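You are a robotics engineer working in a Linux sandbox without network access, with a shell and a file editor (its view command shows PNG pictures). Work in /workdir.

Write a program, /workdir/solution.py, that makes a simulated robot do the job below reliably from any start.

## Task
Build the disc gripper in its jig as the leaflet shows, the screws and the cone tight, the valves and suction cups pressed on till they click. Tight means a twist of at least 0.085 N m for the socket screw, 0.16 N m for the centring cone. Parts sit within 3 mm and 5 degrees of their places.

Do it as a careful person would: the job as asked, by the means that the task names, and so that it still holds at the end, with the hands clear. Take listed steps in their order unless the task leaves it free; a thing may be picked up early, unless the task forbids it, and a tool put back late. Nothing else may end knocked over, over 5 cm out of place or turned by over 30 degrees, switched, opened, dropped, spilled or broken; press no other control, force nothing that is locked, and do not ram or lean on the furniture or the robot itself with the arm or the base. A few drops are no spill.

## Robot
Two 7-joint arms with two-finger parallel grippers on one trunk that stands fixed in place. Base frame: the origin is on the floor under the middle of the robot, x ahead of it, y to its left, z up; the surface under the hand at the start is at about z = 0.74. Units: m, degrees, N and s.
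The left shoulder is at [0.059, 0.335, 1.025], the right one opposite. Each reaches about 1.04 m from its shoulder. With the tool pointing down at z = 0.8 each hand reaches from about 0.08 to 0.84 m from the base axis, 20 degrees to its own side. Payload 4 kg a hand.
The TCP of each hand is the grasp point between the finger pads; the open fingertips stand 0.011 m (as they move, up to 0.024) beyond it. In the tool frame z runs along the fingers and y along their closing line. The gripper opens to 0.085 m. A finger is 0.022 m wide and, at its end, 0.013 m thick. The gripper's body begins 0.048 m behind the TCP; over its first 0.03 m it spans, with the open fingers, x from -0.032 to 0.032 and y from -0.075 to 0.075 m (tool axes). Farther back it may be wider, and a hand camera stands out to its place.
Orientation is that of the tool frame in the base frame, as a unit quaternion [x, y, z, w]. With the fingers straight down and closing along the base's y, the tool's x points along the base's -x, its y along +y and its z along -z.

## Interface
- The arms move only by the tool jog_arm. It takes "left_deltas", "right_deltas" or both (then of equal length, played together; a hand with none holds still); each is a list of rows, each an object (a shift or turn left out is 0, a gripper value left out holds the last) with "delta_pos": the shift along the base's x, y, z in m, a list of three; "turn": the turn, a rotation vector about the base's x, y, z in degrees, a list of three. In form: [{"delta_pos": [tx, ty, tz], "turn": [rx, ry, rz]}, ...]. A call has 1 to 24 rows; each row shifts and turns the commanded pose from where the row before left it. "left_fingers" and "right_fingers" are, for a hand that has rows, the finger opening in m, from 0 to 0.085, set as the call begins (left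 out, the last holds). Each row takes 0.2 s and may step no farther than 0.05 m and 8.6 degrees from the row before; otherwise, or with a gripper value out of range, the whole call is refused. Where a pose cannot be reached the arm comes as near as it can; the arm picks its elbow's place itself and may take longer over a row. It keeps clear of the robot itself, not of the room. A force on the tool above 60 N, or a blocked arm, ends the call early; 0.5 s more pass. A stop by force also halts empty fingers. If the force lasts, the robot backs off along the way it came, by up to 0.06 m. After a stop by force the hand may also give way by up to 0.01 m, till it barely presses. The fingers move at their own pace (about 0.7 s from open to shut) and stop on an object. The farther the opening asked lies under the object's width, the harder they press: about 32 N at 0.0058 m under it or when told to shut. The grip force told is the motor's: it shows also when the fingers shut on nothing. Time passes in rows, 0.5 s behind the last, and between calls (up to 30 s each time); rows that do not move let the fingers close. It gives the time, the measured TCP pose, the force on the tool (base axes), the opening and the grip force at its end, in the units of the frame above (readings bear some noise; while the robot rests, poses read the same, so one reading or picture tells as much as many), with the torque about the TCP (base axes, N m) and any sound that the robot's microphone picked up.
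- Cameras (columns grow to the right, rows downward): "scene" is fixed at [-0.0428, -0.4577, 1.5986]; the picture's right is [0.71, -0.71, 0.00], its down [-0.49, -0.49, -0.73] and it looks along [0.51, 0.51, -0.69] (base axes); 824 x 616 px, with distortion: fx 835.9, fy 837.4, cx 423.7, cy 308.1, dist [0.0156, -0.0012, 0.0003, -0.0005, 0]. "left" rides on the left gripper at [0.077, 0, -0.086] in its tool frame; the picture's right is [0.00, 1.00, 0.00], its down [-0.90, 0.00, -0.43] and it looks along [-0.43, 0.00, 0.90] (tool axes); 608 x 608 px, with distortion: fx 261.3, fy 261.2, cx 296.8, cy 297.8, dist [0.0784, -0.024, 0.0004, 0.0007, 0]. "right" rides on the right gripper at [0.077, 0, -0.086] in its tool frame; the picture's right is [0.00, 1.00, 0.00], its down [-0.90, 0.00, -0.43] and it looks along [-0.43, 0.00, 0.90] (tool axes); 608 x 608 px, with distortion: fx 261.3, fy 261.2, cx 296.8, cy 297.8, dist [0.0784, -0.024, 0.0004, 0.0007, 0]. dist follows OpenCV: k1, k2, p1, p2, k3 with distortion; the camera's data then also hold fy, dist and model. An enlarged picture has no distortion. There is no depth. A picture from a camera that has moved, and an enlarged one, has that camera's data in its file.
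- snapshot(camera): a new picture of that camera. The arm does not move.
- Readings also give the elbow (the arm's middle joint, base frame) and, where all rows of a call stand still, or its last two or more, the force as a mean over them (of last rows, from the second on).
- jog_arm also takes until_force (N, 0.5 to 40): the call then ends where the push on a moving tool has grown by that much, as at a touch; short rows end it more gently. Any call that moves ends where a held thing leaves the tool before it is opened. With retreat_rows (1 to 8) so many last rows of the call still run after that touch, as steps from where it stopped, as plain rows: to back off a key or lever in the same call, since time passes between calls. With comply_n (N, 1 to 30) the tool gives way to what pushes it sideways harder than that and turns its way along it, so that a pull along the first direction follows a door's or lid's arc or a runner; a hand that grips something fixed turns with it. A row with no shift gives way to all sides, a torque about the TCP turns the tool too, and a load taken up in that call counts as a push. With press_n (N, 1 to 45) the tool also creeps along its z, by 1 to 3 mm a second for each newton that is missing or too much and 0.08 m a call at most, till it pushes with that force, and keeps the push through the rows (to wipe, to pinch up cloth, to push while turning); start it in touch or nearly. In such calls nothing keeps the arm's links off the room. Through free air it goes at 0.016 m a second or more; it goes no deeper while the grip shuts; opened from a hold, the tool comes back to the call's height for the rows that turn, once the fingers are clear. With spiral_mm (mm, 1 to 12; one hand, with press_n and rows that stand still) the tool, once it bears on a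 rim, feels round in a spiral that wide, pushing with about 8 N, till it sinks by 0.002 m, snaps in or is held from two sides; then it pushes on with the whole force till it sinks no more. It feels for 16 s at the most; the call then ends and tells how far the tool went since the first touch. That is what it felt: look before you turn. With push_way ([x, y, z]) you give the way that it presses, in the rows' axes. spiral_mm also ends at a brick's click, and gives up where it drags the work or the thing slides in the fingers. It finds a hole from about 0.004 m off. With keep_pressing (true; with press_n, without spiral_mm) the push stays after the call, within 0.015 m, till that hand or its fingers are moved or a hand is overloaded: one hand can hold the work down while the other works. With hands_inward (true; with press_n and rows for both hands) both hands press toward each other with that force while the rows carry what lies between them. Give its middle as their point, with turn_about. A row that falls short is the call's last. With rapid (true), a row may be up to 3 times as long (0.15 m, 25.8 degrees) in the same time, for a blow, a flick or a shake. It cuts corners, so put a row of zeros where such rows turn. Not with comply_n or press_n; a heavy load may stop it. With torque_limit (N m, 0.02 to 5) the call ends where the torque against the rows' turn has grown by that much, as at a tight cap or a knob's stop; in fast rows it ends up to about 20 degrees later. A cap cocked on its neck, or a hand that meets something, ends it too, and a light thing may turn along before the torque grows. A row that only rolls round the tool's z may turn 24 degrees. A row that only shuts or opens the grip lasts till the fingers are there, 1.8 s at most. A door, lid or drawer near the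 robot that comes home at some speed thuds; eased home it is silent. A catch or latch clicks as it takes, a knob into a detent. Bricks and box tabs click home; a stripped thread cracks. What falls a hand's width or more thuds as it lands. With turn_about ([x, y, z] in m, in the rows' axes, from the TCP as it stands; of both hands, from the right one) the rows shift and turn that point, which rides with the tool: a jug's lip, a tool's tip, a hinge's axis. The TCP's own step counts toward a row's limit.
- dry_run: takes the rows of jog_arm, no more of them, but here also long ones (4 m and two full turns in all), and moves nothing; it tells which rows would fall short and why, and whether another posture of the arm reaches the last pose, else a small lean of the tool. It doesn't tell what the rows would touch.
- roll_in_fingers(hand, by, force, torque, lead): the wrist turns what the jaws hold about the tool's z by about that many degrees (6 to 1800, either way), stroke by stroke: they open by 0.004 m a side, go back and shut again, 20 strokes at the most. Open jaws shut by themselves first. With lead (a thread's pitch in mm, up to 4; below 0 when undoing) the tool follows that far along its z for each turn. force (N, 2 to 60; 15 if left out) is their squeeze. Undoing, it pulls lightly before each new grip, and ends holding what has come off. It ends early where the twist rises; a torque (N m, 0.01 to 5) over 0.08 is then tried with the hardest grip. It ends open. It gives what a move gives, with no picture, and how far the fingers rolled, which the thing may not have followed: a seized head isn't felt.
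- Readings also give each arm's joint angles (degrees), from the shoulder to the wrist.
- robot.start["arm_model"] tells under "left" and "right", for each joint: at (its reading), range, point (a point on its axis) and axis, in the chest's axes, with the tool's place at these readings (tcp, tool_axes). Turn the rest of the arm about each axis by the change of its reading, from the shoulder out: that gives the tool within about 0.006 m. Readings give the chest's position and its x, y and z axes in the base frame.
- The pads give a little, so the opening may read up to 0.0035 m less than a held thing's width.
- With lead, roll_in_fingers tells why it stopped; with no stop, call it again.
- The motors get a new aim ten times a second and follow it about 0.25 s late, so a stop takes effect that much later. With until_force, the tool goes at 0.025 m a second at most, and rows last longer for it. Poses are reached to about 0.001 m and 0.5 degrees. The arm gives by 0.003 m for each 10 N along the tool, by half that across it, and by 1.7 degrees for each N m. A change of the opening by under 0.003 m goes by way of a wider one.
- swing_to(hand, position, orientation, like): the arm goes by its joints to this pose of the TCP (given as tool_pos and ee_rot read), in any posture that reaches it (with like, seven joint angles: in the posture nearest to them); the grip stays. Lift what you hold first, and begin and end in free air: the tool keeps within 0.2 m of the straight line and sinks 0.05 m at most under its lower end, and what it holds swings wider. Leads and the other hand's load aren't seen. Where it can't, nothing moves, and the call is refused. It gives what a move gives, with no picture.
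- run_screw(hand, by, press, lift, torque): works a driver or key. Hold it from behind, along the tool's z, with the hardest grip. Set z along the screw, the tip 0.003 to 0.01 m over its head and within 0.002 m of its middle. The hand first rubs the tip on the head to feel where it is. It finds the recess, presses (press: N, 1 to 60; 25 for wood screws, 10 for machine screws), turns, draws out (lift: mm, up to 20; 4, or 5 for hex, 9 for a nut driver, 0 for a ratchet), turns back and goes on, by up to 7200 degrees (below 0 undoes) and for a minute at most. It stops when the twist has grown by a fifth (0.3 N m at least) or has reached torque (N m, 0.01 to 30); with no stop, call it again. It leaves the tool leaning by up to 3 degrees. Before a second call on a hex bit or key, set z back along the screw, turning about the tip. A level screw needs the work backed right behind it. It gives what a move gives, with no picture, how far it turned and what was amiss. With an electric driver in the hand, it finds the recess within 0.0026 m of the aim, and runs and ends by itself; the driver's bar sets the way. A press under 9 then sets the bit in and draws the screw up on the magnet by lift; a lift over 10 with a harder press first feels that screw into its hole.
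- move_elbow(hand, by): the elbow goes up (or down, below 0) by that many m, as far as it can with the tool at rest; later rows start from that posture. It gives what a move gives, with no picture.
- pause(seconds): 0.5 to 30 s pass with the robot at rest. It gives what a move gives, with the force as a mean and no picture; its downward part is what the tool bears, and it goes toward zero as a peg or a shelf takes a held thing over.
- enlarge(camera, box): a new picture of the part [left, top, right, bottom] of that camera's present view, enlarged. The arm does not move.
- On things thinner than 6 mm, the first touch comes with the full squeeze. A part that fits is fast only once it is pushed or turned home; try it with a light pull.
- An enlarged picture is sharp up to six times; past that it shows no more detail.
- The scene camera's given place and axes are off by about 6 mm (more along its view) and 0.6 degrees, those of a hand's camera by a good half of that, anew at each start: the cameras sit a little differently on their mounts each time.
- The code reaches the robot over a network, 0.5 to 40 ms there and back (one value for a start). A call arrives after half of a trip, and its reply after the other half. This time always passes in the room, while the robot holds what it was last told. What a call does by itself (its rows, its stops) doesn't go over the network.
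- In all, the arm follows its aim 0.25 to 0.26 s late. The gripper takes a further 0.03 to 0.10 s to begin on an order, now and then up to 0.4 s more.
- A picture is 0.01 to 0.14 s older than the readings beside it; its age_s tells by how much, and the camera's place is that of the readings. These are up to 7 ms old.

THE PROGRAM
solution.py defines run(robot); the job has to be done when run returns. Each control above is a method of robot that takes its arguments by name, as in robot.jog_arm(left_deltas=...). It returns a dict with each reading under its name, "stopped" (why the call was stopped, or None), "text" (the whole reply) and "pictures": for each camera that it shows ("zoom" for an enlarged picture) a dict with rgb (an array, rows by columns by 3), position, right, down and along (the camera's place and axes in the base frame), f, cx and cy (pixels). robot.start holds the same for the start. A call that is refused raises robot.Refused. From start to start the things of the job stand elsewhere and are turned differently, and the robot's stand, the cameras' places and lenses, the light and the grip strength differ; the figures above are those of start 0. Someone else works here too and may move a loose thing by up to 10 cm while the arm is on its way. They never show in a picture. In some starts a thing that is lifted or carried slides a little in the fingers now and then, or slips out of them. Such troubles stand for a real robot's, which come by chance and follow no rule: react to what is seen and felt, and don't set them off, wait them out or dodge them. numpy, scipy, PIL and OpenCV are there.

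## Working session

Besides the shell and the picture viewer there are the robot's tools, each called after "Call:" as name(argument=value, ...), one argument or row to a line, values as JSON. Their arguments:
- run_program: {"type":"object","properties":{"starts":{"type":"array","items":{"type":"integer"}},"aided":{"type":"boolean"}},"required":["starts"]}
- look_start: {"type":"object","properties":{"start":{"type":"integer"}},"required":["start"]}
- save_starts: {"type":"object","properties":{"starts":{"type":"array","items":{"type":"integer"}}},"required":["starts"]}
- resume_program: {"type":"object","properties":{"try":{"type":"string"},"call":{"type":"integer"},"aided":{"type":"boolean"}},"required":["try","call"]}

Start 0 reads:
t: 0.0
left_tool_pos: [0.4275, 0.1692, 1.0607]
left_ee_rot: [0.0, 1.0, 0.0, -0.001]
left_force: [0.2, 0.1, 0.6]
left_wrist_torque: [0.02, 0.03, 0.01]
left_opening: 0.0852
left_grasp_force: 0.0
left_joint angles: [-5.5, 16.6, -38.7, 88.0, 10.4, 79.1, 146.0]
left_elbow: [0.1758, 0.3483, 1.4293]
right_tool_pos: [0.4797, -0.2543, 1.0437]
right_ee_rot: [0.0, 1.0, 0.001, -0.001]
right_force: [0.0, -0.8, -0.4]
right_wrist_torque: [0.02, 0.03, 0.0]
right_opening: 0.0852
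right_grasp_force: 0.0
right_joint angles: [-32.7, 33.2, -72.4, 85.5, 31.6, 84.2, 140.0]
right_elbow: [0.2445, -0.459, 1.379]
chest position: [0.0008, -0.0003, 1.0246]
chest axes: [[1.0, 0.0004, 0.0], [-0.0004, 1.0, 0.0], [0.0, 0.0, 1.0]]
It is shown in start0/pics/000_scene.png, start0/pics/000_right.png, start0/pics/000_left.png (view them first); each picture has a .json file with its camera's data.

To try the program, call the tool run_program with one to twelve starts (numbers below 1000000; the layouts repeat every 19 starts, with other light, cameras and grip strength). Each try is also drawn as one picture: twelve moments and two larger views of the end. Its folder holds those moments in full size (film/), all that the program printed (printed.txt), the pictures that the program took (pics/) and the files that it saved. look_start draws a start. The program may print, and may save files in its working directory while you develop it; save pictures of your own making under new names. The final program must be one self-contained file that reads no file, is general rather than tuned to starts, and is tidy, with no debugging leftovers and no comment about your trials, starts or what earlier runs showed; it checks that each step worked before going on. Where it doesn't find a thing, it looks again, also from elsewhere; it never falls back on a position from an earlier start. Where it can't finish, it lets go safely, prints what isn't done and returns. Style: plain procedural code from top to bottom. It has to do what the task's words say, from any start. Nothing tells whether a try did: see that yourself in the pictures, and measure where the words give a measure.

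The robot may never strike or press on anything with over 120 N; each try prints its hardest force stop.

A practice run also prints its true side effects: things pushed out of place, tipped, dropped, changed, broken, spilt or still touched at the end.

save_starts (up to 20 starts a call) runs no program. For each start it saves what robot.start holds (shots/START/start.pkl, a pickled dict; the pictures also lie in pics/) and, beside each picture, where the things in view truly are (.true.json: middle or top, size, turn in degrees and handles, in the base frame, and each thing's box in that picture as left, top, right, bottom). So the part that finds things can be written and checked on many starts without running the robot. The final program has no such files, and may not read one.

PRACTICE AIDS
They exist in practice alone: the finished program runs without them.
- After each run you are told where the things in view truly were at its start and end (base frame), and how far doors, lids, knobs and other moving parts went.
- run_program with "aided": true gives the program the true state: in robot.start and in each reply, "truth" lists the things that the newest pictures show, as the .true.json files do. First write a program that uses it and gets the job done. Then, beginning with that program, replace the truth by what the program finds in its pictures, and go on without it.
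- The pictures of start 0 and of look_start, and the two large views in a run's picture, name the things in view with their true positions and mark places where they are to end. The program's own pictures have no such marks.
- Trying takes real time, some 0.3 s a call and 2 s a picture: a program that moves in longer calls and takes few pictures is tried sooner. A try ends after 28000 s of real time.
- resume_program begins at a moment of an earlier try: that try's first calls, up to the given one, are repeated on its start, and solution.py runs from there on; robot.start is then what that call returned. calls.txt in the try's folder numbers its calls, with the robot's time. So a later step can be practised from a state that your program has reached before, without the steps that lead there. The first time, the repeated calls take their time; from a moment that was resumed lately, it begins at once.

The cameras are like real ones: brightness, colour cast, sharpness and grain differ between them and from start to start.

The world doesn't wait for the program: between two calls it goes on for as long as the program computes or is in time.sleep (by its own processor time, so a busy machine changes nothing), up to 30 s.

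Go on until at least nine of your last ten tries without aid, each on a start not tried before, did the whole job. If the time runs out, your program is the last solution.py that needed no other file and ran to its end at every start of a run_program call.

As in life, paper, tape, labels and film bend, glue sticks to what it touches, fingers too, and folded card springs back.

```bash
cd /workdir; ls -laR . | head -50; cat start0/pics/*.json; nproc; free -g; python3 -c "import cv2, scipy, numpy; print(cv2.__version__, scipy.__version__, numpy.__version__)"; pip list 2>/dev/null
```

```text
.:
total 16
drwxr-xr-x  4 agent agent 4096 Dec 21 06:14 .
drwxr-xr-x 22 root  root  4096 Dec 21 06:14 ..
drwxr-xr-x  2 agent agent 4096 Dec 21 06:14 pics
drwxr-xr-x  3 agent agent 4096 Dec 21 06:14 start0

./pics:
total 8
drwxr-xr-x 2 agent agent 4096 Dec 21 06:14 .
drwxr-xr-x 4 agent agent 4096 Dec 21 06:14 ..

./start0:
total 12
drwxr-xr-x 3 agent agent 4096 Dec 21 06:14 .
drwxr-xr-x 4 agent agent 4096 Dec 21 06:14 ..
drwxr-xr-x 2 agent agent 4096 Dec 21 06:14 pics

./start0/pics:
total 1496
drwxr-xr-x 2 agent agent   4096 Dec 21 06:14 .
drwxr-xr-x 3 agent agent   4096 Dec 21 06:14 ..
-rw-r--r-- 1 agent agent    269 Jan  1  1970 000_left.json
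-rw-r--r-- 1 agent agent 422989 Jan  1  1970 000_left.png
-rw-r--r-- 1 agent agent    271 Jan  1  1970 000_right.json
-rw-r--r-- 1 agent agent 415419 Jan  1  1970 000_right.png
-rw-r--r-- 1 agent agent    278 Jan  1  1970 000_scene.json
-rw-r--r-- 1 agent agent 663815 Jan  1  1970 000_scene.png
{"position": [0.3498, 0.1702, 1.1478], "right": [0.0007, 1.0, -0.0], "down": [0.903, -0.0006, 0.4297], "along": [0.4297, -0.0002, -0.903], "f": 261.3, "cx": 296.8, "cy": 297.8, "fy": 261.2, "dist": [0.0784, -0.024, 0.0004, 0.0007, 0], "model": "radial", "age_s": 0.046}{"position": [0.405, -0.2541, 1.1293], "right": [0.0005, 1.0, -0.0007], "down": [0.9027, -0.0, 0.4301], "along": [0.4301, -0.0009, -0.9027], "f": 261.3, "cx": 296.8, "cy": 297.8, "fy": 261.2, "dist": [0.0784, -0.024, 0.0004, 0.0007, 0], "model": "radial", "age_s": 0.041}{"position": [-0.0428, -0.4577, 1.5986], "right": [0.7087, -0.7055, 0.0], "down": [-0.4855, -0.4877, -0.7256], "along": [0.5119, 0.5142, -0.6882], "f": 835.9, "cx": 423.7, "cy": 308.1, "fy": 837.4, "dist": [0.0156, -0.0012, 0.0003, -0.0005, 0], "model": "radial", "age_s": 0.04}2
               total        used        free      shared  buff/cache   available
Mem:               3           0           3           0           0           3
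Swap:              0           0           0
4.12.0 1.16.1 2.3.5
```

View /workdir/start0/pics/000_scene.png

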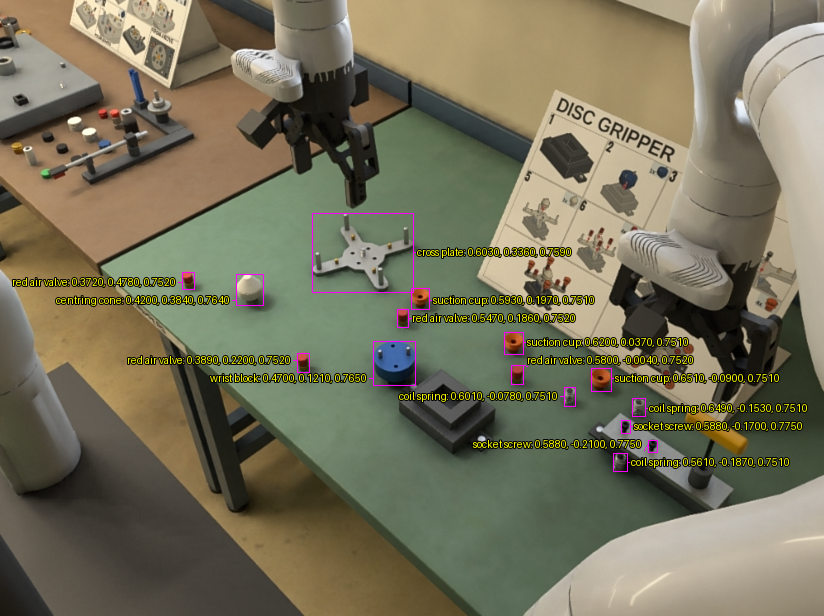

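View /workdir/start0/pics/000_right.png

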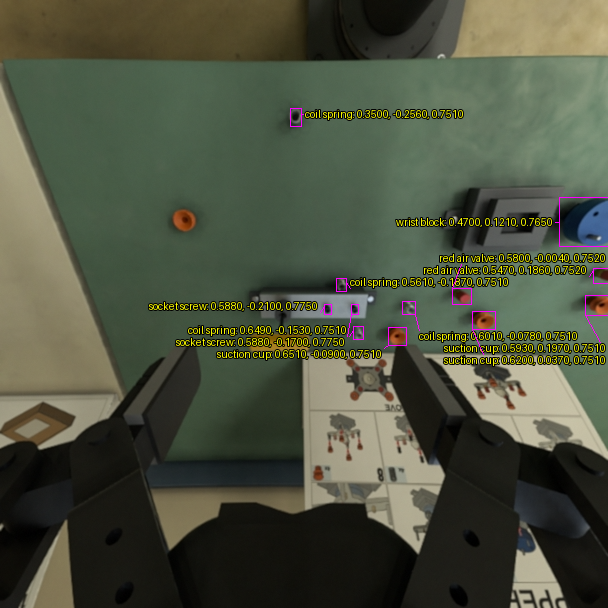

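View /workdir/start0/pics/000_left.png

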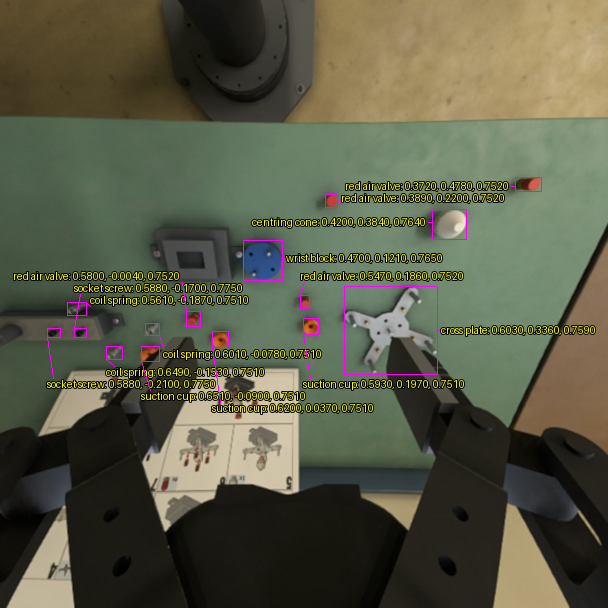

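Call:
save_starts(
  starts=[0,1,2,3,4,5,6,7,8,9,10,11,12,13,14,15,16,17,18],
)

```text
shots/0: start.pkl, pics/000_scene.true.json, pics/000_right.true.json, pics/000_left.true.json
shots/1: start.pkl, pics/000_scene.true.json, pics/000_right.true.json, pics/000_left.true.json
shots/2: start.pkl, pics/000_scene.true.json, pics/000_right.true.json, pics/000_left.true.json
shots/3: start.pkl, pics/000_scene.true.json, pics/000_right.true.json, pics/000_left.true.json
shots/4: start.pkl, pics/000_scene.true.json, pics/000_right.true.json, pics/000_left.true.json
shots/5: start.pkl, pics/000_scene.true.json, pics/000_right.true.json, pics/000_left.true.json
shots/6: start.pkl, pics/000_scene.true.json, pics/000_right.true.json, pics/000_left.true.json
shots/7: start.pkl, pics/000_scene.true.json, pics/000_right.true.json, pics/000_left.true.json
shots/8: start.pkl, pics/000_scene.true.json, pics/000_right.true.json, pics/000_left.true.json
shots/9: start.pkl, pics/000_scene.true.json, pics/000_right.true.json, pics/000_left.true.json
shots/10: start.pkl, pics/000_scene.true.json, pics/000_right.true.json, pics/000_left.true.json
shots/11: start.pkl, pics/000_scene.true.json, pics/000_right.true.json, pics/000_left.true.json
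shots/12: start.pkl, pics/000_scene.true.json, pics/000_right.true.json, pics/000_left.true.json
shots/13: start.pkl, pics/000_scene.true.json, pics/000_right.true.json, pics/000_left.true.json
shots/14: start.pkl, pics/000_scene.true.json, pics/000_right.true.json, pics/000_left.true.json
shots/15: start.pkl, pics/000_scene.true.json, pics/000_right.true.json, pics/000_left.true.json
shots/16: start.pkl, pics/000_scene.true.json, pics/000_right.true.json, pics/000_left.true.json
shots/17: start.pkl, pics/000_scene.true.json, pics/000_right.true.json, pics/000_left.true.json
shots/18: start.pkl, pics/000_scene.true.json, pics/000_right.true.json, pics/000_left.true.json
```

```bash
cd /workdir; ls -R shots/0; cat shots/0/pics/*.true.json; python3 -c "
import pickle
s=pickle.load(open('shots/0/start.pkl','rb'))
for k,v in s.items():
    if k=='pictures':
        for c,p in v.items(): print(c,{a:(b if a!='rgb' else b.shape) for a,b in p.items()})
    else: print(k,':',v)
"
```

```text
shots/0:
pics
start.pkl

shots/0/pics:
000_left.json
000_left.png
000_left.true.json
000_right.json
000_right.png
000_right.true.json
000_scene.json
000_scene.png
000_scene.true.json
{"time_s": 0.0, "things": [{"name": "wrist block", "centre": [0.47, 0.121, 0.765], "size": [0.056, 0.056, 0.05], "yaw": -127.0, "tilt": 0, "foot_top_z": [0.74, 0.79], "box": [243, 240, 282, 280]}, {"name": "cross plate", "centre": [0.603, 0.336, 0.759], "size": [0.127, 0.127, 0.039], "yaw": -65.0, "tilt": 0, "foot_top_z": [0.74, 0.779], "box": [344, 286, 437, 374]}, {"name": "coil spring", "centre": [0.561, -0.187, 0.751], "size": [0.014, 0.014, 0.022], "yaw": -10.0, "tilt": 0, "foot_top_z": [0.74, 0.762], "box": [67, 302, 86, 315]}, {"name": "coil spring", "centre": [0.35, -0.256, 0.751], "size": [0.014, 0.014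, 0.022], "yaw": -157.0, "tilt": 0, "foot_top_z": [0.74, 0.762]}, {"name": "coil spring", "centre": [0.601, -0.078, 0.751], "size": [0.014, 0.014, 0.022], "yaw": 79.0, "tilt": 0, "foot_top_z": [0.74, 0.762], "box": [145, 323, 159, 335]}, {"name": "coil spring", "centre": [0.649, -0.153, 0.751], "size": [0.014, 0.014, 0.022], "yaw": -12.0, "tilt": 0, "foot_top_z": [0.74, 0.762], "box": [106, 346, 122, 359]}, {"name": "socket screw", "centre": [0.588, -0.17, 0.775], "size": [0.01, 0.01, 0.022], "yaw": -90.0, "tilt": 0, "foot_top_z": [0.764, 0.786], "box": [74, 328, 86, 337]}, {"name": "socket screw", "centre": [0.588, -0.21, 0.775], "size": [0.01, 0.01, 0.022], "yaw": -90.0, "tilt": 0, "foot_top_z": [0.764, 0.786], "box": [47, 328, 60, 337]}, {"name": "centring cone", "centre": [0.42, 0.384, 0.764], "size": [0.037, 0.037, 0.048], "yaw": 123.0, "tilt": 0, "foot_top_z": [0.74, 0.788], "box": [432, 209, 466, 239]}, {"name": "red air valve", "centre": [0.547, 0.186, 0.752], "size": [0.015, 0.015, 0.024], "yaw": 161.0, "tilt": 0, "foot_top_z": [0.74, 0.764], "box": [300, 295, 309, 308]}, {"name": "red air valve", "centre": [0.389, 0.22, 0.752], "size": [0.015, 0.015, 0.024], "yaw": 163.0, "tilt": 0, "foot_top_z": [0.74, 0.764], "box": [325, 194, 337, 207]}, {"name": "red air valve", "centre": [0.372, 0.478, 0.752], "size": [0.015, 0.015, 0.024], "yaw": -36.0, "tilt": 0, "foot_top_z": [0.74, 0.764], "box": [515, 177, 541, 191]}, {"name": "red air valve", "centre": [0.58, -0.004, 0.752], "size": [0.015, 0.015, 0.024], "yaw": -48.0, "tilt": 0, "foot_top_z": [0.74, 0.764], "box": [186, 311, 200, 326]}, {"name": "suction cup", "centre": [0.593, 0.197, 0.751], "size": [0.025, 0.025, 0.022], "yaw": -33.0, "tilt": 0, "foot_top_z": [0.74, 0.762], "box": [303, 318, 318, 334]}, {"name": "suction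 cup", "centre": [0.651, -0.09, 0.751], "size": [0.025, 0.025, 0.022], "yaw": 74.0, "tilt": 0, "foot_top_z": [0.74, 0.762], "box": [141, 346, 159, 361]}, {"name": "suction cup", "centre": [0.62, 0.037, 0.751], "size": [0.025, 0.025, 0.022], "yaw": 99.0, "tilt": 0, "foot_top_z": [0.74, 0.762], "box": [212, 331, 228, 347]}]}{"time_s": 0.0, "things": [{"name": "wrist block", "centre": [0.47, 0.121, 0.765], "size": [0.056, 0.056, 0.05], "yaw": -127.0, "tilt": 0, "foot_top_z": [0.74, 0.79], "box": [559, 197, 618, 246]}, {"name": "cross plate", "centre": [0.603, 0.336, 0.759], "size": [0.127, 0.127, 0.039], "yaw": -65.0, "tilt": 0, "foot_top_z": [0.74, 0.779]}, {"name": "coil spring", "centre": [0.561, -0.187, 0.751], "size": [0.014, 0.014, 0.022], "yaw": -10.0, "tilt": 0, "foot_top_z": [0.74, 0.762], "box": [336, 278, 346, 291]}, {"name": "coil spring", "centre": [0.35, -0.256, 0.751], "size": [0.014, 0.014, 0.022], "yaw": -157.0, "tilt": 0, "foot_top_z": [0.74, 0.762], "box": [290, 108, 301, 126]}, {"name": "coil spring", "centre": [0.601, -0.078, 0.751], "size": [0.014, 0.014, 0.022], "yaw": 79.0, "tilt": 0, "foot_top_z": [0.74, 0.762], "box": [402, 301, 415, 314]}, {"name": "coil spring", "centre": [0.649, -0.153, 0.751], "size": [0.014, 0.014, 0.022], "yaw": -12.0, "tilt": 0, "foot_top_z": [0.74, 0.762], "box": [353, 326, 363, 339]}, {"name": "socket screw", "centre": [0.588, -0.17, 0.775], "size": [0.01, 0.01, 0.022], "yaw": -90.0, "tilt": 0, "foot_top_z": [0.764, 0.786], "box": [351, 304, 358, 314]}, {"name": "socket screw", "centre": [0.588, -0.21, 0.775], "size": [0.01, 0.01, 0.022], "yaw": -90.0, "tilt": 0, "foot_top_z": [0.764, 0.786], "box": [324, 304, 331, 314]}, {"name": "centring cone", "centre": [0.42, 0.384, 0.764], "size": [0.037, 0.037, 0.048], "yaw": 123.0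, "tilt": 0, "foot_top_z": [0.74, 0.788]}, {"name": "red air valve", "centre": [0.547, 0.186, 0.752], "size": [0.015, 0.015, 0.024], "yaw": 161.0, "tilt": 0, "foot_top_z": [0.74, 0.764], "box": [593, 268, 618, 283]}, {"name": "red air valve", "centre": [0.389, 0.22, 0.752], "size": [0.015, 0.015, 0.024], "yaw": 163.0, "tilt": 0, "foot_top_z": [0.74, 0.764]}, {"name": "red air valve", "centre": [0.372, 0.478, 0.752], "size": [0.015, 0.015, 0.024], "yaw": -36.0, "tilt": 0, "foot_top_z": [0.74, 0.764]}, {"name": "red air valve", "centre": [0.58, -0.004, 0.752], "size": [0.015, 0.015, 0.024], "yaw": -48.0, "tilt": 0, "foot_top_z": [0.74, 0.764], "box": [452, 288, 471, 304]}, {"name": "suction cup", "centre": [0.593, 0.197, 0.751], "size": [0.025, 0.025, 0.022], "yaw": -33.0, "tilt": 0, "foot_top_z": [0.74, 0.762], "box": [585, 295, 616, 315]}, {"name": "suction cup", "centre": [0.651, -0.09, 0.751], "size": [0.025, 0.025, 0.022], "yaw": 74.0, "tilt": 0, "foot_top_z": [0.74, 0.762], "box": [388, 327, 406, 345]}, {"name": "suction cup", "centre": [0.62, 0.037, 0.751], "size": [0.025, 0.025, 0.022], "yaw": 99.0, "tilt": 0, "foot_top_z": [0.74, 0.762], "box": [472, 311, 495, 329]}]}{"time_s": 0.0, "things": [{"name": "wrist block", "centre": [0.47, 0.121, 0.765], "size": [0.056, 0.056, 0.05], "yaw": -127.0, "tilt": 0, "foot_top_z": [0.74, 0.79], "box": [373, 341, 415, 385]}, {"name": "cross plate", "centre": [0.603, 0.336, 0.759], "size": [0.127, 0.127, 0.039], "yaw": -65.0, "tilt": 0, "foot_top_z": [0.74, 0.779], "box": [312, 213, 413, 292]}, {"name": "coil spring", "centre": [0.561, -0.187, 0.751], "size": [0.014, 0.014, 0.022], "yaw": -10.0, "tilt": 0, "foot_top_z": [0.74, 0.762], "box": [613, 453, 627, 471]}, {"name": "coil spring", "centre": [0.35, -0.256, 0.751], "size": [0.014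, 0.014, 0.022], "yaw": -157.0, "tilt": 0, "foot_top_z": [0.74, 0.762]}, {"name": "coil spring", "centre": [0.601, -0.078, 0.751], "size": [0.014, 0.014, 0.022], "yaw": 79.0, "tilt": 0, "foot_top_z": [0.74, 0.762], "box": [564, 387, 575, 406]}, {"name": "coil spring", "centre": [0.649, -0.153, 0.751], "size": [0.014, 0.014, 0.022], "yaw": -12.0, "tilt": 0, "foot_top_z": [0.74, 0.762], "box": [632, 398, 645, 416]}, {"name": "socket screw", "centre": [0.588, -0.17, 0.775], "size": [0.01, 0.01, 0.022], "yaw": -90.0, "tilt": 0, "foot_top_z": [0.764, 0.786], "box": [621, 420, 630, 433]}, {"name": "socket screw", "centre": [0.588, -0.21, 0.775], "size": [0.01, 0.01, 0.022], "yaw": -90.0, "tilt": 0, "foot_top_z": [0.764, 0.786], "box": [648, 440, 657, 452]}, {"name": "centring cone", "centre": [0.42, 0.384, 0.764], "size": [0.037, 0.037, 0.048], "yaw": 123.0, "tilt": 0, "foot_top_z": [0.74, 0.788], "box": [236, 274, 263, 305]}, {"name": "red air valve", "centre": [0.547, 0.186, 0.752], "size": [0.015, 0.015, 0.024], "yaw": 161.0, "tilt": 0, "foot_top_z": [0.74, 0.764], "box": [397, 309, 408, 327]}, {"name": "red air valve", "centre": [0.389, 0.22, 0.752], "size": [0.015, 0.015, 0.024], "yaw": 163.0, "tilt": 0, "foot_top_z": [0.74, 0.764], "box": [297, 353, 309, 372]}, {"name": "red air valve", "centre": [0.372, 0.478, 0.752], "size": [0.015, 0.015, 0.024], "yaw": -36.0, "tilt": 0, "foot_top_z": [0.74, 0.764], "box": [182, 272, 194, 289]}, {"name": "red air valve", "centre": [0.58, -0.004, 0.752], "size": [0.015, 0.015, 0.024], "yaw": -48.0, "tilt": 0, "foot_top_z": [0.74, 0.764], "box": [511, 365, 523, 384]}, {"name": "suction cup", "centre": [0.593, 0.197, 0.751], "size": [0.025, 0.025, 0.022], "yaw": -33.0, "tilt": 0, "foot_top_z": [0.74, 0.762], "box": [411, 288, 429, 309]},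 {"name": "suction cup", "centre": [0.651, -0.09, 0.751], "size": [0.025, 0.025, 0.022], "yaw": 74.0, "tilt": 0, "foot_top_z": [0.74, 0.762], "box": [591, 368, 611, 391]}, {"name": "suction cup", "centre": [0.62, 0.037, 0.751], "size": [0.025, 0.025, 0.022], "yaw": 99.0, "tilt": 0, "foot_top_z": [0.74, 0.762], "box": [504, 332, 523, 354]}]}stopped : None
text : t: 0.0
left_tool_pos: [0.4275, 0.1692, 1.0607]
left_ee_rot: [0.0, 1.0, 0.0, -0.001]
left_force: [0.2, 0.1, 0.6]
left_wrist_torque: [0.02, 0.03, 0.01]
left_opening: 0.0852
left_grasp_force: 0.0
left_joint angles: [-5.5, 16.6, -38.7, 88.0, 10.4, 79.1, 146.0]
left_elbow: [0.1758, 0.3483, 1.4293]
right_tool_pos: [0.4797, -0.2543, 1.0437]
right_ee_rot: [0.0, 1.0, 0.001, -0.001]
right_force: [0.0, -0.8, -0.4]
right_wrist_torque: [0.02, 0.03, 0.0]
right_opening: 0.0852
right_grasp_force: 0.0
right_joint angles: [-32.7, 33.2, -72.4, 85.5, 31.6, 84.2, 140.0]
right_elbow: [0.2445, -0.459, 1.379]
chest position: [0.0008, -0.0003, 1.0246]
chest axes: [[1.0, 0.0004, 0.0], [-0.0004, 1.0, 0.0], [0.0, 0.0, 1.0]]
t : 0.0
left_tool_pos : [0.4275, 0.1692, 1.0607]
left_ee_rot : [0.0, 1.0, 0.0, -0.001]
left_force : [0.2, 0.1, 0.6]
left_wrist_torque : [0.02, 0.03, 0.01]
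left_opening : 0.0852
left_grasp_force : 0.0
left_joint angles : [-5.5, 16.6, -38.7, 88.0, 10.4, 79.1, 146.0]
left_elbow : [0.1758, 0.3483, 1.4293]
right_tool_pos : [0.4797, -0.2543, 1.0437]
right_ee_rot : [0.0, 1.0, 0.001, -0.001]
right_force : [0.0, -0.8, -0.4]
right_wrist_torque : [0.02, 0.03, 0.0]
right_opening : 0.0852
right_grasp_force : 0.0
right_joint angles : [-32.7, 33.2, -72.4, 85.5, 31.6, 84.2, 140.0]
right_elbow : [0.2445, -0.459, 1.379]
chest position : [0.0008, -0.0003, 1.0246]
chest axes : [[1.0, 0.0004, 0.0], [-0.0004, 1.0, 0.0], [0.0, 0.0, 1.0]]
scene {'position': array([-0.0428, -0.4577,  1.5986]), 'right': array([ 0.7087, -0.7055,  0.    ]), 'down': array([-0.4855, -0.4877, -0.7256]), 'along': array([ 0.5119,  0.5142, -0.6882]), 'f': 835.9, 'cx': 423.7, 'cy': 308.1, 'fy': 837.4, 'dist': array([ 0.0156, -0.0012,  0.0003, -0.0005,  0.    ]), 'model': 'radial', 'age_s': 0.04, 'rgb': (616, 824, 3)}
right {'position': array([ 0.405 , -0.2541,  1.1293]), 'right': array([ 5.e-04,  1.e+00, -7.e-04]), 'down': array([ 0.9027, -0.    ,  0.4301]), 'along': array([ 4.301e-01, -9.000e-04, -9.027e-01]), 'f': 261.3, 'cx': 296.8, 'cy': 297.8, 'fy': 261.2, 'dist': array([ 0.0784, -0.024 ,  0.0004,  0.0007,  0.    ]), 'model': 'radial', 'age_s': 0.041, 'rgb': (608, 608, 3)}
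left {'position': array([0.3498, 0.1702, 1.1478]), 'right': array([ 7.e-04,  1.e+00, -0.e+00]), 'down': array([ 9.030e-01, -6.000e-04,  4.297e-01]), 'along': array([ 4.297e-01, -2.000e-04, -9.030e-01]), 'f': 261.3, 'cx': 296.8, 'cy': 297.8, 'fy': 261.2, 'dist': array([ 0.0784, -0.024 ,  0.0004,  0.0007,  0.    ]), 'model': 'radial', 'age_s': 0.046, 'rgb': (608, 608, 3)}
```

```bash
cd /workdir; python3 -c "
from PIL import Image
for n,(a,b) in enumerate([(0,6),(6,12),(12,18)]):
    M=Image.new('RGB',(824*2,616*3))
    for i in range(a,b):
        M.paste(Image.open(f'shots/{i}/pics/000_scene.png'),(((i-a)%2)*824,((i-a)//2)*616))
    M.save(f'/tmp/m{n}.png')
"
```

```text
(no output)
```

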